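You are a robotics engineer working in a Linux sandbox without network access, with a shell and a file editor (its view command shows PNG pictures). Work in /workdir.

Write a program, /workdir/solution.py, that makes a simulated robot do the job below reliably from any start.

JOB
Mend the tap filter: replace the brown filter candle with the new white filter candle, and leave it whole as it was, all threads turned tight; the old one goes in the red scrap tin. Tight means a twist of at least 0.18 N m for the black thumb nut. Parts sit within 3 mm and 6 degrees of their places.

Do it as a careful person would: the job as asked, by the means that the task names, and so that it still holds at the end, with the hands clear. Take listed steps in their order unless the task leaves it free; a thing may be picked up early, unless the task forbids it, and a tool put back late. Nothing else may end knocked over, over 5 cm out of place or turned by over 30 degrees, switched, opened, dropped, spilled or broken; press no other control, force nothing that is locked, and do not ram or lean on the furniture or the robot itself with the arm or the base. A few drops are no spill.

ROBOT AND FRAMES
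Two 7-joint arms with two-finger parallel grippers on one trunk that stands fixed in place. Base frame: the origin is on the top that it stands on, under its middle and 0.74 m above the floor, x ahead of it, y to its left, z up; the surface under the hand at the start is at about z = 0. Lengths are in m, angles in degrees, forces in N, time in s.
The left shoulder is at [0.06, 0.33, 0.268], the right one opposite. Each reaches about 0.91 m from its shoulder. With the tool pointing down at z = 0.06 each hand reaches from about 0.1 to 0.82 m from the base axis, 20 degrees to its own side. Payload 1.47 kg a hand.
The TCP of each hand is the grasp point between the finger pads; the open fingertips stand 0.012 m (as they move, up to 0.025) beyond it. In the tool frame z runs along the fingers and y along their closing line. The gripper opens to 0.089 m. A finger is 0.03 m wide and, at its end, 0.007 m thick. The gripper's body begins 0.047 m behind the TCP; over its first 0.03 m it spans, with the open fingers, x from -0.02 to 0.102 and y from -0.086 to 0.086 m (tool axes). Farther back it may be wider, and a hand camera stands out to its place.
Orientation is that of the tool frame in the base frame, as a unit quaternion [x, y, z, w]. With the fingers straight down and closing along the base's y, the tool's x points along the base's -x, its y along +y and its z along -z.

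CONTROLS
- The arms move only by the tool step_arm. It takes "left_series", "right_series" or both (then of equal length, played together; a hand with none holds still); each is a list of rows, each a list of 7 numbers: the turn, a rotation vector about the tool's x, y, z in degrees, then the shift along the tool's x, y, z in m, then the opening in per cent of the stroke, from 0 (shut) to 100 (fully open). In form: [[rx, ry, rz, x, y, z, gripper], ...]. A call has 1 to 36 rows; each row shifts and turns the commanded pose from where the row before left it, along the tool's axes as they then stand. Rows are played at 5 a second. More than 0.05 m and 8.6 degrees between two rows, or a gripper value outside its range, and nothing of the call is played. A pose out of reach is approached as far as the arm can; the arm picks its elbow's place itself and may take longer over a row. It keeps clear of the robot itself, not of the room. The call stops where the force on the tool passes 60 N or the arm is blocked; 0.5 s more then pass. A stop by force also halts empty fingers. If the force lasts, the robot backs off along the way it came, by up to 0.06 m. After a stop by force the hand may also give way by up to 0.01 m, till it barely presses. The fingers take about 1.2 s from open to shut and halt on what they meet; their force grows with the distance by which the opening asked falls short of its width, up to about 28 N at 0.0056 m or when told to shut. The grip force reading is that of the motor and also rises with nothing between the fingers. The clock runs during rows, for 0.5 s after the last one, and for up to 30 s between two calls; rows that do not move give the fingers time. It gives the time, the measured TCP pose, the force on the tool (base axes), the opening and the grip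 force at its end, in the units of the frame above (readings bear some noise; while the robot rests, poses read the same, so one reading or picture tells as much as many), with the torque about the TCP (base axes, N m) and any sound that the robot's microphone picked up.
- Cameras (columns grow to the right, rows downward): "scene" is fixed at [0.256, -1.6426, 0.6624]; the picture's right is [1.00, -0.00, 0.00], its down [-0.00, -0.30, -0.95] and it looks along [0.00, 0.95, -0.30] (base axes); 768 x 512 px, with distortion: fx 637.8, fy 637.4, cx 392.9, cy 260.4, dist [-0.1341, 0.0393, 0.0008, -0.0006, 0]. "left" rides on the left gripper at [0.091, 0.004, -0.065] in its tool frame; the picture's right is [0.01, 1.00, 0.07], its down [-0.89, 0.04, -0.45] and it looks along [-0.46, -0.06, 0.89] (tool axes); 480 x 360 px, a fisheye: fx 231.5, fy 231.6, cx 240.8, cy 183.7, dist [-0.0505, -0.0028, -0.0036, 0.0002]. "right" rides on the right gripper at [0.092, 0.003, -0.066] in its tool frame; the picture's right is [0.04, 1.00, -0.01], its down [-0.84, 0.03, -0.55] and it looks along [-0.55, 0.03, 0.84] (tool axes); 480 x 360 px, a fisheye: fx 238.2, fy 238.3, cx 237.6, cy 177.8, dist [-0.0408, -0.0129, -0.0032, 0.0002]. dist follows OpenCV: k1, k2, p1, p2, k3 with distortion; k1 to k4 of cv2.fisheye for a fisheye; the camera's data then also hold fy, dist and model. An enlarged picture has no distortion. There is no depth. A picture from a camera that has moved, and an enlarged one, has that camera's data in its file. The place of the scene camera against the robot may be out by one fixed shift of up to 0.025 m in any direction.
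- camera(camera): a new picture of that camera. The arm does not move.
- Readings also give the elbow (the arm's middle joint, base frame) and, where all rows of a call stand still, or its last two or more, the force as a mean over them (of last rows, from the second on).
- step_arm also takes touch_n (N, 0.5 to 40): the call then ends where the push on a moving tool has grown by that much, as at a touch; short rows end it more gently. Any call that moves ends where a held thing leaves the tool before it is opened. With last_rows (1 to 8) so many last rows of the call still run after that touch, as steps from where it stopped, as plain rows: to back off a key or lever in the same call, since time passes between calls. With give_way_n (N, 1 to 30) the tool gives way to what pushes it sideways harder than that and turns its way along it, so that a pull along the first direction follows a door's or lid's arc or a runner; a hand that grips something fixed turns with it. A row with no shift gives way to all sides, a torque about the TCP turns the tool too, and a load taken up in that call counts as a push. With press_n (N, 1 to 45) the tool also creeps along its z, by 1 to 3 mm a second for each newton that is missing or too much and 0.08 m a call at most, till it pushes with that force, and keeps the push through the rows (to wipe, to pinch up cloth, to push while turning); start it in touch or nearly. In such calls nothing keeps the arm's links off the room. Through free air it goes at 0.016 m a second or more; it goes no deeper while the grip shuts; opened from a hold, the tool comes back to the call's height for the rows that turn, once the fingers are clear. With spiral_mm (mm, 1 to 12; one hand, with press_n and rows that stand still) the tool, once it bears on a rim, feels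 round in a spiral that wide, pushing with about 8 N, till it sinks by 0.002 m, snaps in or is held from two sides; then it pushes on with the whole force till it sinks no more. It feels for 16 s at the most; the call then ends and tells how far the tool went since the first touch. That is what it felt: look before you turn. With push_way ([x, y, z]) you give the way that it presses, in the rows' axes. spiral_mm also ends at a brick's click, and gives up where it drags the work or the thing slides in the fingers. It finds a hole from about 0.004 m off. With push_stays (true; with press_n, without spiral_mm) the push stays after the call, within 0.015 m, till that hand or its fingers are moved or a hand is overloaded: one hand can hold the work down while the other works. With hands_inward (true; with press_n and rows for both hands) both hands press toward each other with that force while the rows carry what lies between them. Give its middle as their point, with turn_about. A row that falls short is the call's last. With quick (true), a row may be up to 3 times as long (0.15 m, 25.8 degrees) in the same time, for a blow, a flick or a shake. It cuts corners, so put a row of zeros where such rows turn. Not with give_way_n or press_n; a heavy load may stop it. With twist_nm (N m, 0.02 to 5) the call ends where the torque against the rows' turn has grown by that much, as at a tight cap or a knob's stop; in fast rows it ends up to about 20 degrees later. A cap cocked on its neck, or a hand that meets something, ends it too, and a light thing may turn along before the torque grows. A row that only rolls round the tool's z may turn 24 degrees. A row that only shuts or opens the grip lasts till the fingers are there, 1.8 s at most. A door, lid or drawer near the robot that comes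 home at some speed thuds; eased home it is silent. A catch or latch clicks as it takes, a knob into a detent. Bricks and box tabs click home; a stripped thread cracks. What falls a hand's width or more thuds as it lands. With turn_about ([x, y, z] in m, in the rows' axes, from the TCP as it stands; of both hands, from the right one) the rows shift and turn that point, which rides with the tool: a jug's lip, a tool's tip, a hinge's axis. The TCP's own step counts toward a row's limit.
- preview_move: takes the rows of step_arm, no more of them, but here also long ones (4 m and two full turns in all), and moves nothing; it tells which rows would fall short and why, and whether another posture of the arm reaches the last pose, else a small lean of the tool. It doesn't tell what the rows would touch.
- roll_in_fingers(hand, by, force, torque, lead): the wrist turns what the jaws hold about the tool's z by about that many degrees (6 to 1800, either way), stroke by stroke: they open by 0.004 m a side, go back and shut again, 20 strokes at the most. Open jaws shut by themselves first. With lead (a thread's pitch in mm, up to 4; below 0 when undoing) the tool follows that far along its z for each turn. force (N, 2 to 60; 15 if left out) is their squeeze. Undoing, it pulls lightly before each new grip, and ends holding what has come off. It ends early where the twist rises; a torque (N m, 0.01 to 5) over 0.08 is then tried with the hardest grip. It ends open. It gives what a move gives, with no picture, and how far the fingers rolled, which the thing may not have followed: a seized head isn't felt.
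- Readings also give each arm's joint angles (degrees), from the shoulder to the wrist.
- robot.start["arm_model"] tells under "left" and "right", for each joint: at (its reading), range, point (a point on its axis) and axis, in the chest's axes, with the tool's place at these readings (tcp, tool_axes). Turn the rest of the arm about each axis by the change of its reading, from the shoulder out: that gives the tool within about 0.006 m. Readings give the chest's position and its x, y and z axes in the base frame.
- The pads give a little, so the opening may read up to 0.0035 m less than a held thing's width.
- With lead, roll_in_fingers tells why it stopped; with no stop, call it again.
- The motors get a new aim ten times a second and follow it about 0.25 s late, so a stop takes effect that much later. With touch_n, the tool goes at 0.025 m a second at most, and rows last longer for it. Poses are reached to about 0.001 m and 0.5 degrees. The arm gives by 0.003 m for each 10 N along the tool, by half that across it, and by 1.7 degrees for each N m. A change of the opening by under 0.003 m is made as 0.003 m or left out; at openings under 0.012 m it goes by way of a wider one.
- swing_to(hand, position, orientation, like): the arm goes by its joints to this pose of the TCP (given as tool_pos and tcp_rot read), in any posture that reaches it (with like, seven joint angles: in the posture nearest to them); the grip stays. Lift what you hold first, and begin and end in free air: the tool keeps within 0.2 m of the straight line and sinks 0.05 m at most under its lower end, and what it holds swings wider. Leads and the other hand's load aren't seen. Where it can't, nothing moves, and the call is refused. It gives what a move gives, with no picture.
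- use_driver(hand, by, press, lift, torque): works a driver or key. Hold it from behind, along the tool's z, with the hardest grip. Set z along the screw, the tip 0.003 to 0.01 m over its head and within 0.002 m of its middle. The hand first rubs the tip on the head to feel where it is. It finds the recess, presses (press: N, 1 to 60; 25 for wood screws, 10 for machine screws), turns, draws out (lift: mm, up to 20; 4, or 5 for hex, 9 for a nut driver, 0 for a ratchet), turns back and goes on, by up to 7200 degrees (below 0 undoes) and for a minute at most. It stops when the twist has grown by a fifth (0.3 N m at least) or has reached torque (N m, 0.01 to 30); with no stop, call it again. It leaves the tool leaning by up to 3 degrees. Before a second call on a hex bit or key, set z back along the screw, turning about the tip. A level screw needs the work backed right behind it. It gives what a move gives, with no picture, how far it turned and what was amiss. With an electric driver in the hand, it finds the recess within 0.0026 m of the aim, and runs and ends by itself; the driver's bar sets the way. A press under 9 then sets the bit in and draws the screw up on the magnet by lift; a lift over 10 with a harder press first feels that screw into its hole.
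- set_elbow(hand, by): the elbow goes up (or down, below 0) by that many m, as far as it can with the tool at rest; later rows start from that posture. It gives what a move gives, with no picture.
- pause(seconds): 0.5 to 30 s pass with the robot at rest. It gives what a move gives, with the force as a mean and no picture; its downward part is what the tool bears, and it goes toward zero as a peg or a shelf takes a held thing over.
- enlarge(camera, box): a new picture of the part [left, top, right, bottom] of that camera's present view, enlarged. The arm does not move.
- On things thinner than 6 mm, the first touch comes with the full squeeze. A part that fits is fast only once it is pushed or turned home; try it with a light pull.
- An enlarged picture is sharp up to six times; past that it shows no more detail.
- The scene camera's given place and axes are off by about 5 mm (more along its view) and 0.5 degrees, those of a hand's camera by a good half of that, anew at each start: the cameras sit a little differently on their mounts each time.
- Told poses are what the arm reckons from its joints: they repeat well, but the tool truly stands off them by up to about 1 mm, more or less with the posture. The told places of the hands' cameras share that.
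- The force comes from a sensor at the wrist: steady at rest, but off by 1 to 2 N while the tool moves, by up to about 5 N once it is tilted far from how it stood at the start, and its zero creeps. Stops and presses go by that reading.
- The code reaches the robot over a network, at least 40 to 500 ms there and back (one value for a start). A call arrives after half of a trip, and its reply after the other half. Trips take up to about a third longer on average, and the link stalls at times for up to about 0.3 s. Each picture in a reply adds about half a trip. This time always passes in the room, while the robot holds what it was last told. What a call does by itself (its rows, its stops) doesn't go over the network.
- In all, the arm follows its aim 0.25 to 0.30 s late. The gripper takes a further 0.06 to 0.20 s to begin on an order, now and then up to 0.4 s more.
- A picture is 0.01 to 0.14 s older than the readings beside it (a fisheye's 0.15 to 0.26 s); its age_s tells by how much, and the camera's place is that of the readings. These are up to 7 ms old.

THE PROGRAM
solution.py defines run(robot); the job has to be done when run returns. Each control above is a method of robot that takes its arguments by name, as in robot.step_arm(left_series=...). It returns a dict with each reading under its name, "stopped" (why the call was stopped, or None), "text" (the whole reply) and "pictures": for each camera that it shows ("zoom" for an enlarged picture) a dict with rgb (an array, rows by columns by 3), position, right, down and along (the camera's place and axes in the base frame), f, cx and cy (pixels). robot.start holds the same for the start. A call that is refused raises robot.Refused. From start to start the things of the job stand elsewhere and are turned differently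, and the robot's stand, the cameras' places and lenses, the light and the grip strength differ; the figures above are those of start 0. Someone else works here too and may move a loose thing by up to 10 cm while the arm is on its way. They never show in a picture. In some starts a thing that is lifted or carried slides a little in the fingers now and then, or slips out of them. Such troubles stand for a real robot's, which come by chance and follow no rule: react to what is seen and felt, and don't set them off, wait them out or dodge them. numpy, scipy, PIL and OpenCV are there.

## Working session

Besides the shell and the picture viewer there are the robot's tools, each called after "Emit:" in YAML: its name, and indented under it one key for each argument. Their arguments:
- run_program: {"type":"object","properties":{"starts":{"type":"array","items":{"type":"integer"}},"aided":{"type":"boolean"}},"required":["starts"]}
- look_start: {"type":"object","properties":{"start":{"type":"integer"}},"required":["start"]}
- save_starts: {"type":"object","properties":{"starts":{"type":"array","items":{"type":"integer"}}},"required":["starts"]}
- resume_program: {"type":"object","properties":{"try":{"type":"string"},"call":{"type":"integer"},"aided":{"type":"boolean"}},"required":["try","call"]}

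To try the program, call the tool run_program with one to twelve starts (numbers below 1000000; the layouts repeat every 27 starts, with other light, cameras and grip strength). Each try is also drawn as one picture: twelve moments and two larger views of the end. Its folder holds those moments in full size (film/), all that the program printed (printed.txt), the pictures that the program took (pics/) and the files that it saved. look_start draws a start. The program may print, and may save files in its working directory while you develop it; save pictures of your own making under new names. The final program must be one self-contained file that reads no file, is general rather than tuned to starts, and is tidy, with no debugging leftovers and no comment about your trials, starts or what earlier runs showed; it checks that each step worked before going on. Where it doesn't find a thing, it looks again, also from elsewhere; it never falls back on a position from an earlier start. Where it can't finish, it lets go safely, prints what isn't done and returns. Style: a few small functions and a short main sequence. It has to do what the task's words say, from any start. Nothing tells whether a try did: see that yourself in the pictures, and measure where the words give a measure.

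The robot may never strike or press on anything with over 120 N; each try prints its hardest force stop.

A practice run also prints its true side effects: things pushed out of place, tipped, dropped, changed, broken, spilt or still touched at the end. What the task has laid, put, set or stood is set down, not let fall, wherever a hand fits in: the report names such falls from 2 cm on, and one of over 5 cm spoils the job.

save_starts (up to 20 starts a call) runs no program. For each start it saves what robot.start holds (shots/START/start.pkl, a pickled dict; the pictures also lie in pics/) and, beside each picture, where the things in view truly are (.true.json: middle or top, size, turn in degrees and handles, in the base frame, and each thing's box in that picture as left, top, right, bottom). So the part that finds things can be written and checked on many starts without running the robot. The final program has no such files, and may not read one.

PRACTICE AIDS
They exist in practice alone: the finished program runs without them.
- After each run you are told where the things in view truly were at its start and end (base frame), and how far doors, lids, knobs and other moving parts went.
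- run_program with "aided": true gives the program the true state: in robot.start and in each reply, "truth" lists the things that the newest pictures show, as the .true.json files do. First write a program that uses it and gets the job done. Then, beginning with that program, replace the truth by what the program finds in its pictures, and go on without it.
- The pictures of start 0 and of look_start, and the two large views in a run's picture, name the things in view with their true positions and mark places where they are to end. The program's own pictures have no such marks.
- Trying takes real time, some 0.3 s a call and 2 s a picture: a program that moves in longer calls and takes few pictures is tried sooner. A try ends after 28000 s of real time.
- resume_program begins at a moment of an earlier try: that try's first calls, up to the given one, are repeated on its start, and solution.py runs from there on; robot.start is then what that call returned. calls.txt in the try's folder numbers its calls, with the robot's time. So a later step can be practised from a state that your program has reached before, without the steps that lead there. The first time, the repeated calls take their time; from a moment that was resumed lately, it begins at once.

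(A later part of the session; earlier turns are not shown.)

```bash
cd /workdir && sed -n 480,900p solution.py
```

```text
    def release(self):
        part, self.load = self.load, None
        part.frame, part.astray = self.tool @ self.hold, False
        self.jaws(self.opening + .032)

    def overhead(self, direction, wrist=0, distance=.28):
        """A pose high above the table, at that direction and distance from the shoulder."""
        position = transform(pose(self.shoulder, UP * direction), X * distance + UP * .1)
        return tool_pose(position, direction + 180 + wrist)

    def swing(self, target):
        """Go by the joints, with the elbow up, from one high pose to another."""
        shoulder, wrist = (self.sense * np.array([-bearing(self.to_flange(target)), self.wrist_at(target)])).tolist()
        self.reading = self.robot.swing_to(hand=self.side, like=[shoulder, -30, 0, 110, 0, 95, wrist],
                                           position=target[:3, 3].tolist(),
                                           orientation=Rotation.from_matrix(target[:3, :3]).as_quat().tolist())
        self.aim = self.tool
        if self.reading["stopped"]:
            self.aside *= .7
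            raise Setback(f"the {self.name} was stopped in its swing")

    def view(self, picture):
        in_front = [(self.tool @ self.hold, self.load.radius, self.load.height)] if self.load else []
        return View(picture, self.tool, self.read("grip_width"), self.correction, in_front)

    def look(self):
        self.reading = self.robot.pause(seconds=.5)
        return self.view(self.robot.camera(camera=self.side)["pictures"][self.side])

    def close_up(self, shape, frame):
        """An enlarged view of a shape at that pose."""
        corners = np.array([(x * (drum.radius + .004), y * (drum.radius + .004), z) for drum in shape
                            for x, y in ((1, 0), (0, 1), (-1, 0), (0, -1), *product((-.7, .7), repeat=2))
                            for z in (drum.low, drum.high)])
        pixels = self.first_view.project(transform(self.first_view.tool @ inv(self.tool) @ frame, corners))
        size = self.first_view.size
        half = np.clip(np.ptp(pixels, axis=0).max() / 2 + 8, 50, size.min() / 2 - 1)
        middle = np.clip((pixels.min(axis=0) + pixels.max(axis=0)) / 2, half, size - half)
        box = np.r_[middle - half, middle + half].astype(int).tolist()
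        return self.view(self.robot.enlarge(camera=self.side, box=box)["pictures"]["zoom"])


def hand_balls(opening):
    """The hand as balls (x, y, z, radius) in the tool's frame: fingers, knuckles, body, wrist and camera."""
    balls = [(0, 0, z, .048) for z in (-.09, -.14, -.19, -.24)] + [(*CAMERA, .025), (.06, 0, -.1, .03)]
    for side in (-1, 1):
        balls += [(0, side * (opening / 2 + .002), fingertip(opening) - .015, .015),
                  (0, side * (opening / 2 + .025), -.045, .022)]
    return np.array(balls)


def overlaps(tool, balls, obstacles):
    """How deep each ball is in each obstacle, a post (x, y, top, radius): from the side and from above."""
    centres = transform(tool, balls[:, :3])
    return (balls[:, 3:] + obstacles[:, 3] - norm(centres[:, None, :2] - obstacles[:, :2], axis=2),
            balls[:, 3:] + obstacles[:, 2] - centres[:, 2:])


def lift_needed(sideways, downward, margin=.015):
    """How far the balls would have to rise to clear the obstacles by a margin."""
    return np.where(sideways > -margin, downward + margin, 0).max(initial=0)


def crowding(tool, balls, obstacles):
    """A cost of a pose for coming near the obstacles; tall ones and deep overlaps count more."""
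    sideways, downward = overlaps(tool, balls, obstacles)
    lifts = np.array([lift_needed(sideways, downward, margin) for margin in (0, .015, .03)])
    depths = np.where(downward > 0, sideways, 0).max(axis=1, initial=0)
    return ((lifts > 0) + 3 * np.minimum(lifts, .3)) @ (20, 2, .2) + 4000 * depths @ depths


# ---------------------------------------------------------------- the bench and what is on it

WAIST = .55


class Part:
    """A part of the filter: its seat's height on the foot, and the width and height at which the fingertips take it."""

    def __init__(self, name, shape, colour, seat, width, fingers):
        self.name, self.shape, self.colour = name, shape, colour
        self.seat, self.width, self.fingers = seat, width, fingers
        self.frame, self.astray, self.false_finds = None, False, []

    def rescale(self, scale):
        self.shape = sized(self.shape, scale)
        self.seat, self.width, self.fingers = self.seat * scale, self.width * scale, self.fingers * scale

    @property
    def radius(self):
        return max(drum.radius for drum in self.shape)

    @property
    def height(self):
        return max(drum.high for drum in self.shape)

    @property
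    def middle(self):
        return transform(self.frame, UP * self.height / 2)

    @property
    def fallen(self):
        return self.frame is not None and tilt_of(self.frame[:3, 2]) > 45

    @property
    def long(self):
        return self.height > 2 * self.radius

    def alike(self, frame):
        """That pose and, for a long part that lies, the same from its other end."""
        lies = self.long and tilt_of(frame[:3, 2]) > 45
        return [frame, frame @ pose(UP * self.height, Y * 180)] if lies else [frame]

    def span(self, lean):
        return self.width if lean < 90 else 2 * self.radius - .0005

    def hold(self, lean=0):
        """Its pose in the tool when it is taken with the fingers leaning that much from its axis.

        Taken from the side (90) or from below (180), it is left free above its waist.
        """
        waist, usual = self.height * WAIST, max(self.fingers, .014 * np.sin(np.radians(lean))) + .004
        height, beyond = {90: (waist - .015, .008), 180: (waist, 0)}.get(lean, (usual, .004))
        return inv(tool_pose(UP * height, 0, lean) @ pose(UP * (beyond - fingertip(self.span(lean)))))


SURVEY = [("left", (.48, .05, .42), 15, 0), ("left", (.28, .12, .42), 20, -15),
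          ("right", (.48, -.28, .42), 190, -20), ("right", (.28, -.14, .42), -20, -15)]
SECOND_SURVEY = [("left", (.40, .28, .42), 190, -15), ("left", (.38, -.02, .42), 180, -15),
                 ("right", (.50, -.10, .42), -15, -10), ("right", (.36, -.36, .42), 90, -25)]
BOARD_TOP, TIN_FLOOR, TIN_RIM = .010, .004, .028


class Bench:
    """Knows where things are and takes the hands among them. stack lists the parts on the rod."""

    def __init__(self, robot):
        self.hands = {side: Hand(robot, side) for side in ("left", "right")}
        self.troubles = Setback, robot.Refused
        self.old = Part("brown candle", CANDLE, (120, 60, 25), .037, .035, .070)
        self.new = Part("white candle", CANDLE, (220, 215, 210), .037, .035, .070)
        self.tube = Part("clear tube", TUBE, None, .031, .0555, .080)
        self.lid = Part("lid", LID, (60, 100, 165), .1287, .031, .015)
        self.nut = Part("thumb nut", NUT, (20, 20, 20), .153, .0255, .0035)
        self.parts = [self.old, self.new, self.tube, self.lid, self.nut]
        self.stack = [self.old, self.tube, self.lid, self.nut]
        self.foot, self.scale = pose(), 1
        self.tin = self.board = self.free = self.tall = None

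    @property
    def site(self):
        return self.foot[:3, 3]

    @property
    def table(self):
        return self.foot[2, 3]

    @property
    def rod_top(self):
        return self.table + ROD_TOP * self.scale

    @property
    def lid_top(self):
        return raised(self.foot, self.lid.seat + self.lid.height)

    def from_rod(self, place):
        return norm((place - self.site)[:2])

    def other(self, hand):
        return next(each for each in self.hands.values() if each is not hand)

    def hand_for(self, place):
        return min(self.hands.values(), key=lambda hand: norm(place - hand.shoulder))

    def holder(self, part):
        return next((hand for hand in self.hands.values() if hand.load is part), None)

    def frame_of(self, part):
        return raised(self.foot, part.seat) if part in self.stack else part.frame

    def loose(self, *but):
        return [part for part in self.parts if part not in (*self.stack, *but) and not self.holder(part)]

    def scrapped(self, part):
        return part is self.old and part in self.loose() and norm((part.middle - self.tin)[:2]) < .04

    def filter_shape(self):
        """The foot with the parts on it, less the edges that are faint or whose height is unsure."""
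        shape = sized(FOOT, self.scale)
        for part in self.stack:
            plain = part is self.lid or (part is self.stack[-1] and part is not self.nut)
            shape += [drum._replace(edges=drum.edges * plain) for drum in sized(part.shape, 1, part.seat)]
        return shape

    def obstacles(self, hand, *but):
        """Posts (x, y, top, radius) for all but the given parts: the robot's own, the things', the unknown ground."""
        posts = [(0, 0, .1, .07), (-.01, 0, 1, .03), (*self.site[:2], .03, .09),
                 (*self.tin[:2], .03, .1), (*self.board[:2], .02, .13)]
        posts += [(*each.shoulder[:2], 1, .09 if each is hand else .12) for each in self.hands.values()]
        if not set(but) & {*self.stack, "rod"}:
            posts.append((*self.site[:2], ROD_TOP * self.scale, .03))
        for part in self.loose(*but):
            ends = transform(part.frame, np.outer([0, .5, 1], UP * part.height))
            posts += [(x, y, max(z - self.table, 2 * part.radius), part.radius) for x, y, z in ends]
        unknown = CELLS[::4, ::4][self.tall[::4, ::4]]
        return np.vstack([posts, np.c_[unknown + UP * .27, np.full(len(unknown), .01)]]) + (0, 0, self.table, 0)

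    def route(self, hand, target):
        """Poses on the way to the target that keep a berth round the other hand, the mast and the shoulders."""
        start, other = hand.aim, self.other(hand)
        turn = (hand.wrist_at(target) - hand.wrist
                + wrapped(bearing(hand.to_flange(target)) - bearing(hand.to_flange(start))))
        turn += wrapped(heading_of(target) - heading_of(start) - turn)
        lean, shift = turn_of(inv(pose(turn=UP * turn) @ start) @ target), (target - start)[:3, 3]
        shares = np.linspace(0, 1, int(max(norm(shift) / .025, np.hypot(turn, norm(lean)) / 8)) + 2)
        path = np.array([pose(start[:3, 3] + shift * share, UP * turn * share) @ pose(turn=turn_of(start))
                         @ pose(turn=lean * share) for share in shares])
        for point, centre, berth in ((ORIGIN, other.aim[:3, 3], .25), (ORIGIN, ORIGIN, .18),
                                     (ORIGIN, hand.shoulder, .26), (ORIGIN, other.shoulder, .26),
                                     (CAMERA, other.shoulder, .24)):
            away = (path @ (*point, 1))[:, :2] - centre[:2]
            gaps = norm(away, axis=1)
            wanted = np.interp(shares, (0, 1), gaps[[0, -1]]) + .2 * norm(shift) * np.sin(np.pi * shares)
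            path[:, :2, 3] += away * np.maximum(np.minimum(wanted, berth) / gaps - 1, 0)[:, None]
        return path

    def travel(self, hand, target):
        """Go to the target, rising over whatever is in the way of the hand or its load."""
        balls, path = hand_balls(hand.opening), self.route(hand, target)
        if hand.load:
            sag = hand.load.radius * max(np.hypot(*(tool @ hand.hold)[:2, 2]) for tool in path)
            ends = transform(hand.hold, np.outer([hand.load.radius - sag, hand.load.height], UP))
            balls = np.vstack([balls, np.c_[ends, [hand.load.radius] * 2]])
        obstacles = np.array([(0, 0, self.table, 2), *(post for post in self.obstacles(hand) if post[2] < .5)])
        lifts = ndimage.maximum_filter1d([lift_needed(*overlaps(tool, balls, obstacles)) for tool in path], 3)
        hand.move(*map(raised, path, lifts), pace=.03 if hand.load else .048)
        if lifts[-1]:
            hand.descend(target)

    def gate(self, hand, tool):
        """The high pose by which the hand comes to a place on the bench or leaves it."""
        for direction in np.linspace(bearing(hand.to_flange(tool)), hand.aside, 12):
            gate = hand.overhead(direction, np.clip(hand.wrist_at(tool), -140, 140))
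            if norm((gate - self.other(hand).aim)[:2, 3]) > .33 and norm(gate[:2, 3]) > .2:
                break
        return gate

    def swing(self, hand, target):
        """Come in from the rest or up from the bench, then go to a high pose, by the joints if there is such a way."""
        if hand.resting:
            hand.resting = False
            hand.follow([hand.overhead(hand.aside)])
        if hand.aim[2, 3] < .12 and not hand.opening:
            hand.follow([raised(hand.aim, .011), backed(hand.aim)], .012)
        if hand.aim[2, 3] < .35:
            self.travel(hand, self.gate(hand, hand.aim))
        try:
            hand.swing(target)
        except hand.robot.Refused:
            hand.move(*self.route(hand, target))

    def rest(self, hand):
        """Swing a hand aside and feel the way outward, which takes its elbow out of the other arm's way."""
        if not hand.resting:
            self.swing(hand, hand.overhead(hand.aside))
            if hand.feel(hand.overhead(hand.aside, distance=.42), 5):
                hand.follow([hand.aim @ pose(X * -.03)])
            hand.resting = True

    def bring(self, hand, target, alone=True):
        """Take a hand to the target; it begins with a swing if it rests, or is empty with its elbow gone sideways."""
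        if alone:
            self.rest(self.other(hand))
        if hand.resting or (abs(hand.read("joint angles")[2]) > 55 and not hand.load):
            self.swing(hand, self.gate(hand, target))
        self.travel(hand, target)

    def stance(self, hand, part, frame, hold, lift, *but):
        """The cost and the tool pose of the best way to have a part at that pose, turned anyhow about its axis."""
        balls, obstacles = hand_balls(part.width + .02), self.obstacles(hand, part, *but)
        tools = [frame @ pose(turn=UP * spin) @ inv(hold) for spin in range(0, 360, 15)]
        return min(((hand.strain(tool) + hand.strain(raised(tool, lift)) + crowding(tool, balls, obstacles)
                     + 8 * abs(tool[2, 1]) + 1000 * (abs(tool[2, 1]) > .3 or tool[2, 2] > -.5)
                     + abs(hand.wrist_at(tool) - hand.wrist) / 2000, tool) for tool in tools), key=first)

    def look_round(self, hand, place):
        """Take the hand's camera round a place and yield a view from each side."""
        hand.opening = hand.opening if hand.load else STROKE
        for wrist, lean, height in ((120, 0, .27), (40, -25, .21), (-40, 10, .215), (-120, 0, .215)):
            balls, obstacles, options = hand_balls(hand.opening), self.obstacles(hand, "rod"), []
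            for shift, share in product(grid(.16, .04), (1, .5, 0)):
                tool = tool_pose(shift + (*place[:2], self.table + height),
                                 bearing(place - hand.shoulder) + 180 + wrist, lean * share)
                cost = hand.strain(tool) + crowding(tool, balls, obstacles) + 20 * norm(shift) - share / 2
                options.append((cost, tool))
            self.bring(hand, min(options, key=first)[1])
            yield hand.look()


# ---------------------------------------------------------------- finding and measuring

def survey(bench):
    """Look over the table from above for the filter, the white candle, the tin and free room."""
    for hand in sorted(bench.hands.values(), key=lambda hand: -hand.sense * hand.aim[1, 3]):
        hand.move(raised(hand.aim, max(.38 - hand.aim[2, 3], 0)))
        bench.rest(hand)
    views = []
    for outlooks in (SURVEY, SECOND_SURVEY):
        for side, *place in outlooks:
            hand = bench.hands[side]
            bench.rest(bench.other(hand))
            bench.swing(hand, tool_pose(*place))
            views.append(hand.look())
        if read_survey(bench, views):
            return
    raise Setback("the filter, the white candle and the tin were not all found")


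def read_survey(bench, views):
    bench.free = np.any([ndimage.binary_opening(ndimage.binary_closing(table_colours(view, 0)[1]), iterations=2)
                         for view in views], axis=0)
    places = [place for place in CELLS[16:160:12, 8::12].reshape(-1, 3) if bench.free[cells_near(place, .09)].any()]
    score, bench.foot = search(views, bench.filter_shape(), [pose(place) for place in places], grid(.03, .003))
    tins = [tin for tin in (find_tin(view, 0) for view in views) if tin is not None]
    if score < .55 or not tins:
        return False
    bench.tin = min(tins, key=lambda tin: norm(tin - bench.site))
    known = bench.free | cells_near(bench.tin, .1) | cells_near(bench.site, .09)
    bench.tall = distance_to(distance_to(known) > .075) < .075
    room = distance_to(bench.tall | cells_near(bench.site, .04)) > .035
    frames = [pose(place + UP * .006) for place in places if room[cell_of(place)]]
    score, bench.new.frame = search(views, CANDLE, frames, grid(.03, .003))
    bench.board = bench.new.middle
    return score > .55


def touch_table(bench):
    """Feel how high the table is, at a free spot near the filter."""
    hand, spot = bench.hand_for(bench.site), Part("bare spot", [Drum(0, 0, 0)], None, 0, 0, 0)
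    place = parking_place(bench, hand)
    low = bench.stance(hand, spot, pose(place), spot.hold(), .05)[1]
    hand.opening = 0
    bench.bring(hand, raised(low, .06))
    if not is_bare(bench, hand.look(), place) or abs(lower(hand, raised(low, -.005))) > .011:
        bench.free &= ~cells_near(place, .04)
        raise Setback("the table was not felt where it should be")
    bench.foot[2, 3] = hand.tool[2, 3] - fingertip(0)
    bench.new.frame[2, 3] = bench.table + BOARD_TOP


def measure(bench, hand):
    """Look at the filter from several sides: for its place and size, and for how the camera sits on the hand."""
    if hand.measured:
        return
    views = []
    for view in bench.look_round(hand, bench.site):
        spot_filter(bench, hand, view)
        views.append(hand.close_up(bench.filter_shape(), bench.foot))
    frames = [pose(shift) @ bench.foot for shift in grid(.004, .004)]
    found = best_fit(views, bench.filter_shape(), frames, (.005, .005, .0003), camera=(.004, .3), reach=.006,
                     scale=.002 if bench.other(hand).measured else .03)
    if found.support < .55:
        raise Setback("the filter could not be measured")
    bench.foot, bench.scale = found.frame, bench.scale * found.scale
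    hand.correction, hand.measured = found.correction, True
    for part in bench.parts:
        part.rescale(found.scale)


def spot_filter(bench, hand, view):
    """Find the filter roughly in a whole picture; if it is gone, look round for it."""
    shape = bench.filter_shape()
    score, frame = search([view], shape, [bench.foot], grid(.012, .001))
    if score < .5:
        views = list(bench.look_round(hand, bench.site))
        score, frame = search(views, shape, [pose(shift) @ bench.foot for shift in grid(.12, .04)], grid(.02, .002))
        if score > .5:
            bench.foot = frame
        raise Setback("the filter is not where it was")
    bench.foot = frame


def locate_filter(bench, hand, view):
    spot_filter(bench, hand, view)
    shape = bench.filter_shape()
    found = fit([hand.close_up(shape, bench.foot)], shape, bench.foot, (.003, .003, 0))
    if found.support < .35:
        raise Setback("the filter does not look as it should")
    bench.foot = found.frame


def level_doubt(frame):
    """How far, along its own axes, a part that rests on a known ground may be off."""
    return np.where(abs(frame[2, :3]) > .7, .0008, .003)


def locate(bench, hand, part):
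    """Measure the exact place of a part that is about where it was."""
    view = hand.look()
    if part in bench.stack:
        return locate_filter(bench, hand, view)
    frames = part.frame, search([view], part.shape, [part.frame], grid(.012, .001))[1]
    view = hand.close_up(part.shape, part.frame)
    found = best_fit([view], part.shape, frames, level_doubt(part.frame))
    if found.support < (.22 if part.fallen else .34):
        part.astray = True
        raise Setback(f"the {part.name} is not where it was")
    part.frame = found.frame


def resting_poses(bench, part, place):
    """The poses in which a part may have come to rest at a place: on an end, on its side, or propped on an edge."""
    grounds = [0] + [height for height, middle, radius in (
        (BOARD_TOP, bench.board, .14), (TIN_FLOOR, bench.tin, .08), (FOOT_TOP, bench.site, .07))
        if norm((place - middle)[:2]) < radius]
    level, propped = ((0, 90), (70,)) if part.long else ((0, 90, 180), (25, 155))
    ways = [*product(grounds, level), *[(0, 50)] * (part is bench.nut)]
    if any(norm((place - middle)[:2]) < .13 for middle in (bench.tin, bench.site)):
        ways += product([0], propped)
    if part.long and norm((place - bench.tin)[:2]) < .1:
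```

```bash
cd /workdir && sed -n 900,1320p solution.py
```

```text
    if part.long and norm((place - bench.tin)[:2]) < .1:
        ways.append((TIN_RIM, 90))
    for ground, tilt in ways:
        tilted = pose(turn=Y * tilt) @ pose(-UP * part.height / 2)
        depth = max(abs(tilted[2, 0]) * drum.radius - transform(tilted, UP * end)[2]
                    for drum in part.shape for end in (drum.low, drum.high))
        for heading in range(0, 360, 24 if tilt == 90 else 15) if tilt % 180 else [0]:
            yield pose((*place[:2], bench.table + ground + depth), UP * heading) @ tilted


def has_room(bench, part, frame):
    """Whether a part can be at that pose, for all the other things."""
    middle = transform(frame, UP * part.height / 2)
    on_foot = middle[2] - bench.table > .025 + (part.height / 2 if frame[2, 2] > .7 else part.radius)
    return (bench.from_rod(middle) > (.02 if on_foot else .07) and norm(middle[:2]) > .12
            and not bench.tall[cell_of(middle)]
            and all(norm((middle - other.middle)[:2]) > other.radius + .01 for other in bench.loose(part))
            and all(norm(middle - false_find) > .025 for false_find in part.false_finds[-2:]))


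def likeness(part, views, frame):
    """What speaks for a part being at that pose, besides its outline: its colour, and that it stands upright."""
    points = transform(frame, UP * part.height / 2) + grid(.6, .3) * part.radius
    colour = np.median([view.sample(view.picture["rgb"], view.project(points[None])) for view in views], axis=(0, 1, 2))
    return .05 * (frame[2, 2] > .98) - (norm(colour - part.colour) / 500 if part.colour else 0)


def likeliest_pose(bench, part, spots, views, close_ups):
    """The score and the pose, near the spots or down on the rod, in which the pictures show a part best."""
    matches = [search(views, part.shape, [frame], grid(.02, .002), 3)
               for spot in spots for frame in resting_poses(bench, part, spot)]
    matches = [(score + likeness(part, views, frame), frame)
               for score, frame in matches if has_room(bench, part, frame)]
    frames = [frame for _, frame in sorted(matches, key=first)[-60:]]
    if not frames or all(other.seat != part.seat for other in bench.stack):
        frames.append(raised(bench.foot, part.seat))
    fits = [fit(close_ups, part.shape, frame, level_doubt(frame), tilt=(4, 4), reach=.004) for frame in frames]
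    rated = [(found.support + likeness(part, views, found.frame), found.frame) for found in fits]
    return max(rated, key=lambda each: each[0] + search(views, part.shape, each[1:], grid(.001, .001), 3)[0])


def seek(bench, part):
    """Look round for a part that has fallen or been moved, then see from close by which way up it is."""
    place = transform(pose(part.middle, UP * 137 * len(part.false_finds)), X * .12 * bool(part.false_finds))
    hand = bench.hand_for(place)
    measure(bench, hand)
    views = list(bench.look_round(hand, place))
    score, foot = search(views, bench.filter_shape(), [bench.foot], grid(.025, .001), 3)
    if score > .55:
        bench.foot = foot
    frame = likeliest_pose(bench, part, place + grid(.16, .04), views, views)[1]
    middle = transform(frame, UP * part.height / 2)
    try:
        pairs = [(view, hand.close_up(part.shape, frame)) for view in bench.look_round(hand, middle)]
        score, frame = likeliest_pose(bench, part, [middle], *zip(*pairs))
    finally:
        part.false_finds.append(middle)
    if score < .38:
        raise Setback(f"the {part.name} was not found")
    part.frame = min(part.alike(frame), key=lambda each: norm((each - part.frame)[:2, 3]))
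    part.astray, part.false_finds = False, []
    if bench.from_rod(part.middle) < .008 and not part.fallen:
        bench.stack.append(part)
    elif tilt_of(part.frame[:3, 2]) < 5:
        part.frame = pose(part.frame[:3, 3])


def check_hold(hand, view):
    """Measure how the part sits in the fingers: about as it was taken, or slid and swivelled."""
    part, held = hand.load, hand.tool @ hand.hold
    frames = [hand.tool @ pose(UP * .012, Y * angle) @ pose(UP * -.012) @ hand.hold for angle in range(-15, 16, 3)]
    shifts = grid(.012, .001)[:, [0, 2, 1]] @ hand.tool[:3, :3].T
    moved = search([view.unmasked()], part.shape, frames, shifts)[1]
    view = hand.close_up(part.shape, moved).unmasked()
    sight = (moved - view.camera)[:3, 3]
    kept = best_fit([view], part.shape, [held @ pose(X * shift) for shift in (0, -.002, .002)],
                    (.002, .0003, .001), tilt=(.1, .2), reach=.0015)
    slid = best_fit([view], part.shape, [pose(sight * share) @ moved for share in (0, -.02, .02)],
                    (.002, .0003, .002), tilt=(.3, 2), reach=.0015)
    found = slid if slid.support > kept.support + .08 else kept
    if found.support > .3:
        hand.hold = inv(hand.tool) @ found.frame


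def parking_place(bench, hand):
    """A free spot near the filter that the hand reaches with ease."""
    taken = ~bench.free | cells_near(bench.site, .09) | cells_near(bench.tin, .09) | cells_near(bench.board, .12)
    for part in bench.loose():
        taken |= cells_near(part.middle, .045)
    cost = (cells_from(bench.site) + 20 * np.maximum(.05 - distance_to(taken), 0)
            + 2 * np.maximum(.1 - distance_to(bench.tall | cells_near(ORIGIN, .08)), 0)
            + 10 * np.maximum(abs(cells_from(hand.shoulder) - .45) - .17, 0)
            + 10 * np.maximum(.28 - cells_from(bench.other(hand).shoulder), 0))
    return CELLS[np.unravel_index(cost.argmin(), cost.shape)] + UP * bench.table


def is_bare(bench, view, place):
    seen, wood, *_ = table_colours(view, bench.table)
    spot = cells_near(place, .04) & seen
    return wood[spot].sum() >= .6 * spot.sum()


# ---------------------------------------------------------------- handling

def reach_for(bench, hand, part, lean=0):
    """Bring the open fingers over the part and look at it. Gives the pose for gripping it."""
    measure(bench, hand)
    hand.opening, frame, hold = part.span(lean) + .02, bench.frame_of(part), part.hold(lean)
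    grasp = bench.stance(hand, part, frame, hold, clearance(bench, frame[:3, 3]))[1]
    top = bench.rod_top if part in bench.stack else frame[2, 3] + part.height
    bench.bring(hand, at_height(grasp, top + .045))
    locate(bench, hand, part)
    return bench.frame_of(part) @ inv(frame) @ grasp


def clearance(bench, place):
    """How far a part at that place has to rise to come off the rod, or else off its peg or the table."""
    return bench.rod_top - place[2] + .016 if bench.from_rod(place) < .01 else .035


def choose_hold(bench, part, goal, leans):
    """The hand, the lean of its fingers and the part's pose that suit both its place and its goal."""
    options = []
    for hand, lean, (doubt, frame) in product(bench.hands.values(), leans, enumerate(part.alike(bench.frame_of(part)))):
        cost = bench.stance(hand, part, frame, part.hold(lean), clearance(bench, frame[:3, 3]))[0]
        if goal is not None:
            cost += bench.stance(hand, part, pose(goal), part.hold(lean), clearance(bench, goal) + .01, "rod")[0]
        options.append((cost + 3 * doubt + abs(lean) / 60 + .2 * hand.resting - .2 * hand.measured, hand, lean, frame))
    return min(options, key=first)[1:]


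def take(bench, part, goal=None, leans=(0,)):
    """Pick up a part. Gives the hand that has it."""
    if bench.holder(part):
        return bench.holder(part)
    hand, lean, part.frame = choose_hold(bench, part, goal, leans)
    grasp = reach_for(bench, hand, part, lean)
    part.astray, hand.opening = True, part.span(lean) + .012
    hand.descend(grasp)
    hand.grip(part, lean)
    hand.load, hand.hold = part, part.hold(lean)
    lift = clearance(bench, bench.frame_of(part)[:3, 3])
    if part in bench.stack:
        bench.stack.remove(part)
    hand.move(raised(hand.aim, .003), raised(hand.aim, lift), pace=.012)
    return hand


def hover(bench, hand, place, height, *but):
    """Carry the held part, upright, to that height over a place, and look."""
    bench.bring(hand, raised(bench.stance(hand, hand.load, pose(place), hand.hold, height, *but)[1], height))
    view = hand.look()
    check_hold(hand, view)
    return view


def upright_at(hand, place):
    """The tool pose, nearest to the present one, that has the held part standing at a place."""
    return pose(place, UP * heading_of(hand.aim @ hand.hold)) @ inv(hand.hold)


def lower(hand, target):
    """Go straight down to about the target, till the hand bears. Gives how far above the target that was."""
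    hand.move(at_height(target, hand.aim[2, 3]))
    if hand.aim[2, 3] < target[2, 3] + .012 or not hand.feel(raised(target, .009)):
        hand.feel(raised(target, -.014), pace=.002)
    return hand.tool[2, 3] - target[2, 3]


def set_down(hand, place):
    """Stand the held part at a place and let go. False if something is in the way."""
    part = hand.load
    if lower(hand, upright_at(hand, place)) > .006:
        hand.move(raised(hand.aim, .03))
        return False
    hand.release()
    part.frame = pose(place)
    hand.move(raised(hand.aim, .04))
    return True


def hand_over(bench, giver):
    """Pass a part that was picked up fallen to the other hand, which takes it by its top. Gives that hand."""
    part, taker = giver.load, bench.other(giver)
    hold = pose(UP * max(part.height * WAIST + .002 - part.fingers, 0)) @ part.hold()
    bench.bring(giver, tool_pose((.32, 0, .35), 90 * taker.sense, -90) @ hold @ inv(giver.hold))
    check_hold(giver, giver.look())
    taker.opening, held = part.width + .02, giver.tool @ giver.hold
    bench.bring(taker, held @ inv(hold) @ pose(UP * -.08), alone=False)
    taker.feel(held @ inv(hold), 6)
    taker.grip(part)
    giver.release()
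    taker.load, taker.hold, part.astray = part, inv(taker.tool) @ held, True
    taker.move(taker.aim @ pose(UP * -.15), pace=.03)
    return taker


def park(bench, hand):
    if hand.hold[2, 2] > -.5:
        hand = hand_over(bench, hand)
    place = parking_place(bench, hand)
    if not (is_bare(bench, hover(bench, hand, place, .035), place) and set_down(hand, place)):
        bench.free &= ~cells_near(place, .02)
        raise Setback(f"the spot for the {hand.load.name} was not free")


def seat(hand, height):
    """Lower the held part slowly till the tool is at that height, feeling round where it catches on a rim."""
    for _ in range(6):
        before = hand.tool[2, 3]
        hand.feel(at_height(hand.aim, height - .004), 5, .002)
        if hand.tool[2, 3] < height + .0035:
            return True
        if hand.tool[2, 3] > before - .001:
            hand.play([np.eye(4)] * 2, press_n=8, spiral_mm=3)
            if hand.tool[2, 3] > before - .003:
                break
    return False


def thread_on(bench, hand):
    """Thread the held part onto the rod and lower it to its seat."""
    part = hand.load
    depth = bench.rod_top - bench.table - part.seat
    locate_filter(bench, hand, hover(bench, hand, raised(bench.foot, part.seat)[:3, 3], depth + .03, "rod"))
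    target = upright_at(hand, raised(bench.foot, part.seat)[:3, 3])
    hand.move(raised(target, depth + .012), pace=.012)
    home = target[2, 3]
    if not (seat(hand, home + depth - .008) and (lower(hand, at_height(hand.aim, home)) < .003 or seat(hand, home))):
        hand.move(at_height(hand.aim, home + depth + .02), pace=.012)
        raise Setback(f"the {part.name} did not go down to its seat")
    hand.release()
    bench.stack.append(part)
    hand.move(at_height(hand.aim, bench.rod_top + .045))


# ---------------------------------------------------------------- the thumb nut

THREAD = .008                       # the nut's way from the lid to the thread's end
SWEEP, LEAD = 300, .00104           # one stroke of the wrist, and how far it takes the nut
SNUG, TIGHT, FIRM = .12, .18, .3    # twists, N m


def steadying_pose(bench, hand):
    """A pose with the shut fingertips on the foot and the hand leaning away from the rod."""
    balls, obstacles = hand_balls(0)[:6], bench.obstacles(hand, "rod")
    home, options = bearing(hand.shoulder - bench.site), []
    for aside, roll in product(range(-40, 141, 10), (-90, 90)):
        side = home - hand.sense * aside
        spot = transform(bench.foot @ pose(turn=UP * side), np.array([.041, 0, FOOT_TOP]) * bench.scale)
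        tool = tool_pose(spot + UP * .004, side + 180, 40) @ pose(-UP * fingertip(0), UP * roll)
        cost = sum(hand.strain(each) + crowding(each, balls, obstacles) for each in (tool, backed(tool)))
        options.append((cost + abs(aside - 20) / 200, tool))
    return min(options, key=first)[1]


def steady(bench, helper, worker):
    """Press the foot onto the table, so that it does not turn with the nut."""
    helper.opening, target = 0, inv(bench.foot) @ steadying_pose(bench, helper)
    bench.bring(helper, backed(bench.foot @ target), alone=False)
    locate_filter(bench, worker, worker.look())
    helper.move(raised(bench.foot @ target, .011), pace=.012)
    if abs(lower(helper, bench.foot @ target)) > .008:
        raise Setback("the foot could not be held down")
    helper.play([np.eye(4)] * 6, press_n=20, push_stays=True, push_way=(-helper.tool[2, :3]).tolist())


def take_nut(bench):
    """Set one hand's open fingers round the nut, just over the lid, with the other hand holding the foot."""
    worker = bench.hand_for(bench.site)
    grasp = reach_for(bench, worker, bench.nut)
    steady(bench, bench.other(worker), worker)
    worker.descend(bench.lid_top @ pose(turn=UP * heading_of(grasp)) @ inv(bench.nut.hold()))
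    return worker, worker.aim[2, 3]


def regrip(hand, nut, level, wrist):
    hand.jaws(nut.width + .008)
    hand.roll(hand.wrist - wrist, hand.aim[2, 3] - level)
    hand.grip(nut)


def unscrew(bench):
    """Turn the nut off its thread, till it follows a light pull off the rod."""
    nut, (worker, level) = bench.nut, take_nut(bench)
    for risen in np.arange(16) * LEAD:
        regrip(worker, nut, level + min(risen, THREAD - LEAD), -145)
        worker.roll(-SWEEP, -LEAD)
        if risen + LEAD > THREAD and not worker.feel(raised(worker.aim, .027), 6, .0012):
            worker.load, worker.hold = bench.stack.pop(), nut.hold()
            nut.seat, nut.astray = nut.seat + THREAD, True
            return
    raise Setback("the nut did not come off its thread")


def withstands(worker, nut, level):
    """Whether the nut stops a slow, firm turn and, turned on a little, still bears a tight twist at rest."""
    regrip(worker, nut, level, 70)
    if not worker.roll(70, 0, 2, twist_nm=FIRM):
        return False
    worker.roll(12, 0, 2)
    return worker.read("wrist_torque")[2] > TIGHT


def tighten(bench):
    """Run the nut down its thread, then turn it slowly till it has twice withstood the twist."""
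    worker, level = take_nut(bench)
    for stroke in range(16):
        regrip(worker, bench.nut, level, 145)
        snug = worker.roll(SWEEP, LEAD, 23.9 if stroke < 5 else 10, twist_nm=SNUG)
        if snug and all(withstands(worker, bench.nut, level) for _ in range(2)):
            return
    raise Setback("the nut did not get tight")


def check_filter(bench):
    """See that the nut has come down onto the lid."""
    let_go(bench)
    hand, shape = bench.hand_for(bench.site), bench.nut.shape
    reach_for(bench, hand, bench.nut)
    frames = [raised(bench.lid_top, gap) for gap in np.linspace(0, THREAD, 3)]
    found = best_fit([hand.close_up(shape, frames[1])], shape, frames, (.0005, .0005, .003))
    if (found.frame - bench.lid_top)[2, 3] > .003:
        raise Setback("the nut is stuck above the lid")


# ---------------------------------------------------------------- the job

def let_go(bench):
    """Open the empty hands and take them to rest; one that holds the foot down goes first."""
    busy = [hand for hand in bench.hands.values() if not hand.resting and not hand.load]
    for hand in busy:
        if hand.opening:
            hand.jaws(min(hand.opening + .03, STROKE))
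            hand.follow([hand.aim @ pose(UP * -max(bench.rod_top + .045 - hand.aim[2, 3], .04))])
    for hand in sorted(busy, key=lambda hand: hand.opening):
        bench.rest(hand)


def recover(bench, part):
    """Find a part if it has gone astray. Stand it at a free spot if it has fallen over or is hard to get at."""
    if part in bench.loose() and part.astray:
        seek(bench, part)
    if part.fallen and not bench.scrapped(part):
        nearest = min((45, 90, 180), key=lambda lean: abs(lean - tilt_of(part.frame[:3, 2])))
        park(bench, take(bench, part, leans=(45, 90) if part.long else [nearest]))
    elif part is bench.nut and part in bench.loose() and bench.from_rod(part.middle) < .1:
        park(bench, take(bench, part, leans=[30]))


def take_off(bench, part):
    park(bench, take(bench, part, parking_place(bench, bench.hand_for(bench.site))))


def scrap(bench, part):
    if bench.scrapped(part):
        return
    floor = UP * (bench.table + TIN_FLOOR)
    hand = take(bench, part, bench.tin + floor, (0, -20, -35, -45))
    views = chain([hover(bench, hand, bench.tin + floor, .04)], bench.look_round(hand, bench.tin))
    tin = next((tin for tin in (find_tin(view, bench.table) for view in views) if tin is not None), None)
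    if tin is None:
        raise Setback("the tin is not in sight")
    bench.tin = tin
    if norm((hand.tool @ hand.hold)[:3, 3] - tin - floor) > .05:
        hover(bench, hand, tin + floor, .04)
    if not set_down(hand, tin + floor):
        raise Setback("the brown candle did not get down to the tin's floor")
    locate(bench, hand, part)


def put_on(bench, part):
    thread_on(bench, take(bench, part, raised(bench.foot, part.seat)[:3, 3]))


def unload(bench):
    for hand in bench.hands.values():
        if hand.load:
            park(bench, hand)


def lay_down(bench):
    """Lower what could not be parked onto whatever is below it."""
    for hand in bench.hands.values():
        if hand.load:
            hand.feel(at_height(hand.aim, bench.table))
            hand.release()


def persist(bench, step, *parts):
    """Do a step, starting it anew after a setback. True if it got done."""
    for attempt in range(10):
        try:
            if attempt:
                let_go(bench)
            if attempt and attempt % 3 == 0:
                unload(bench)
            for part in parts:
                recover(bench, part)
            step(bench, *parts)
            return True
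        except bench.troubles as trouble:
            print(f"Setback: {trouble}.")
    return False


def run(robot):
    bench = Bench(robot)
    steps = [(survey,), (touch_table,), (unscrew,),
             (take_off, bench.nut), (take_off, bench.lid), (take_off, bench.tube), (scrap, bench.old),
             (put_on, bench.new), (put_on, bench.tube), (put_on, bench.lid), (put_on, bench.nut),
             (tighten,), (check_filter,)]
    while steps and persist(bench, *steps[0]):
        del steps[0]
    for step in (unload, lay_down, let_go):
        persist(bench, step)
    for step, *parts in steps:
        print("Not done:", step.__name__.replace("_", " "), *(part.name for part in parts))
```

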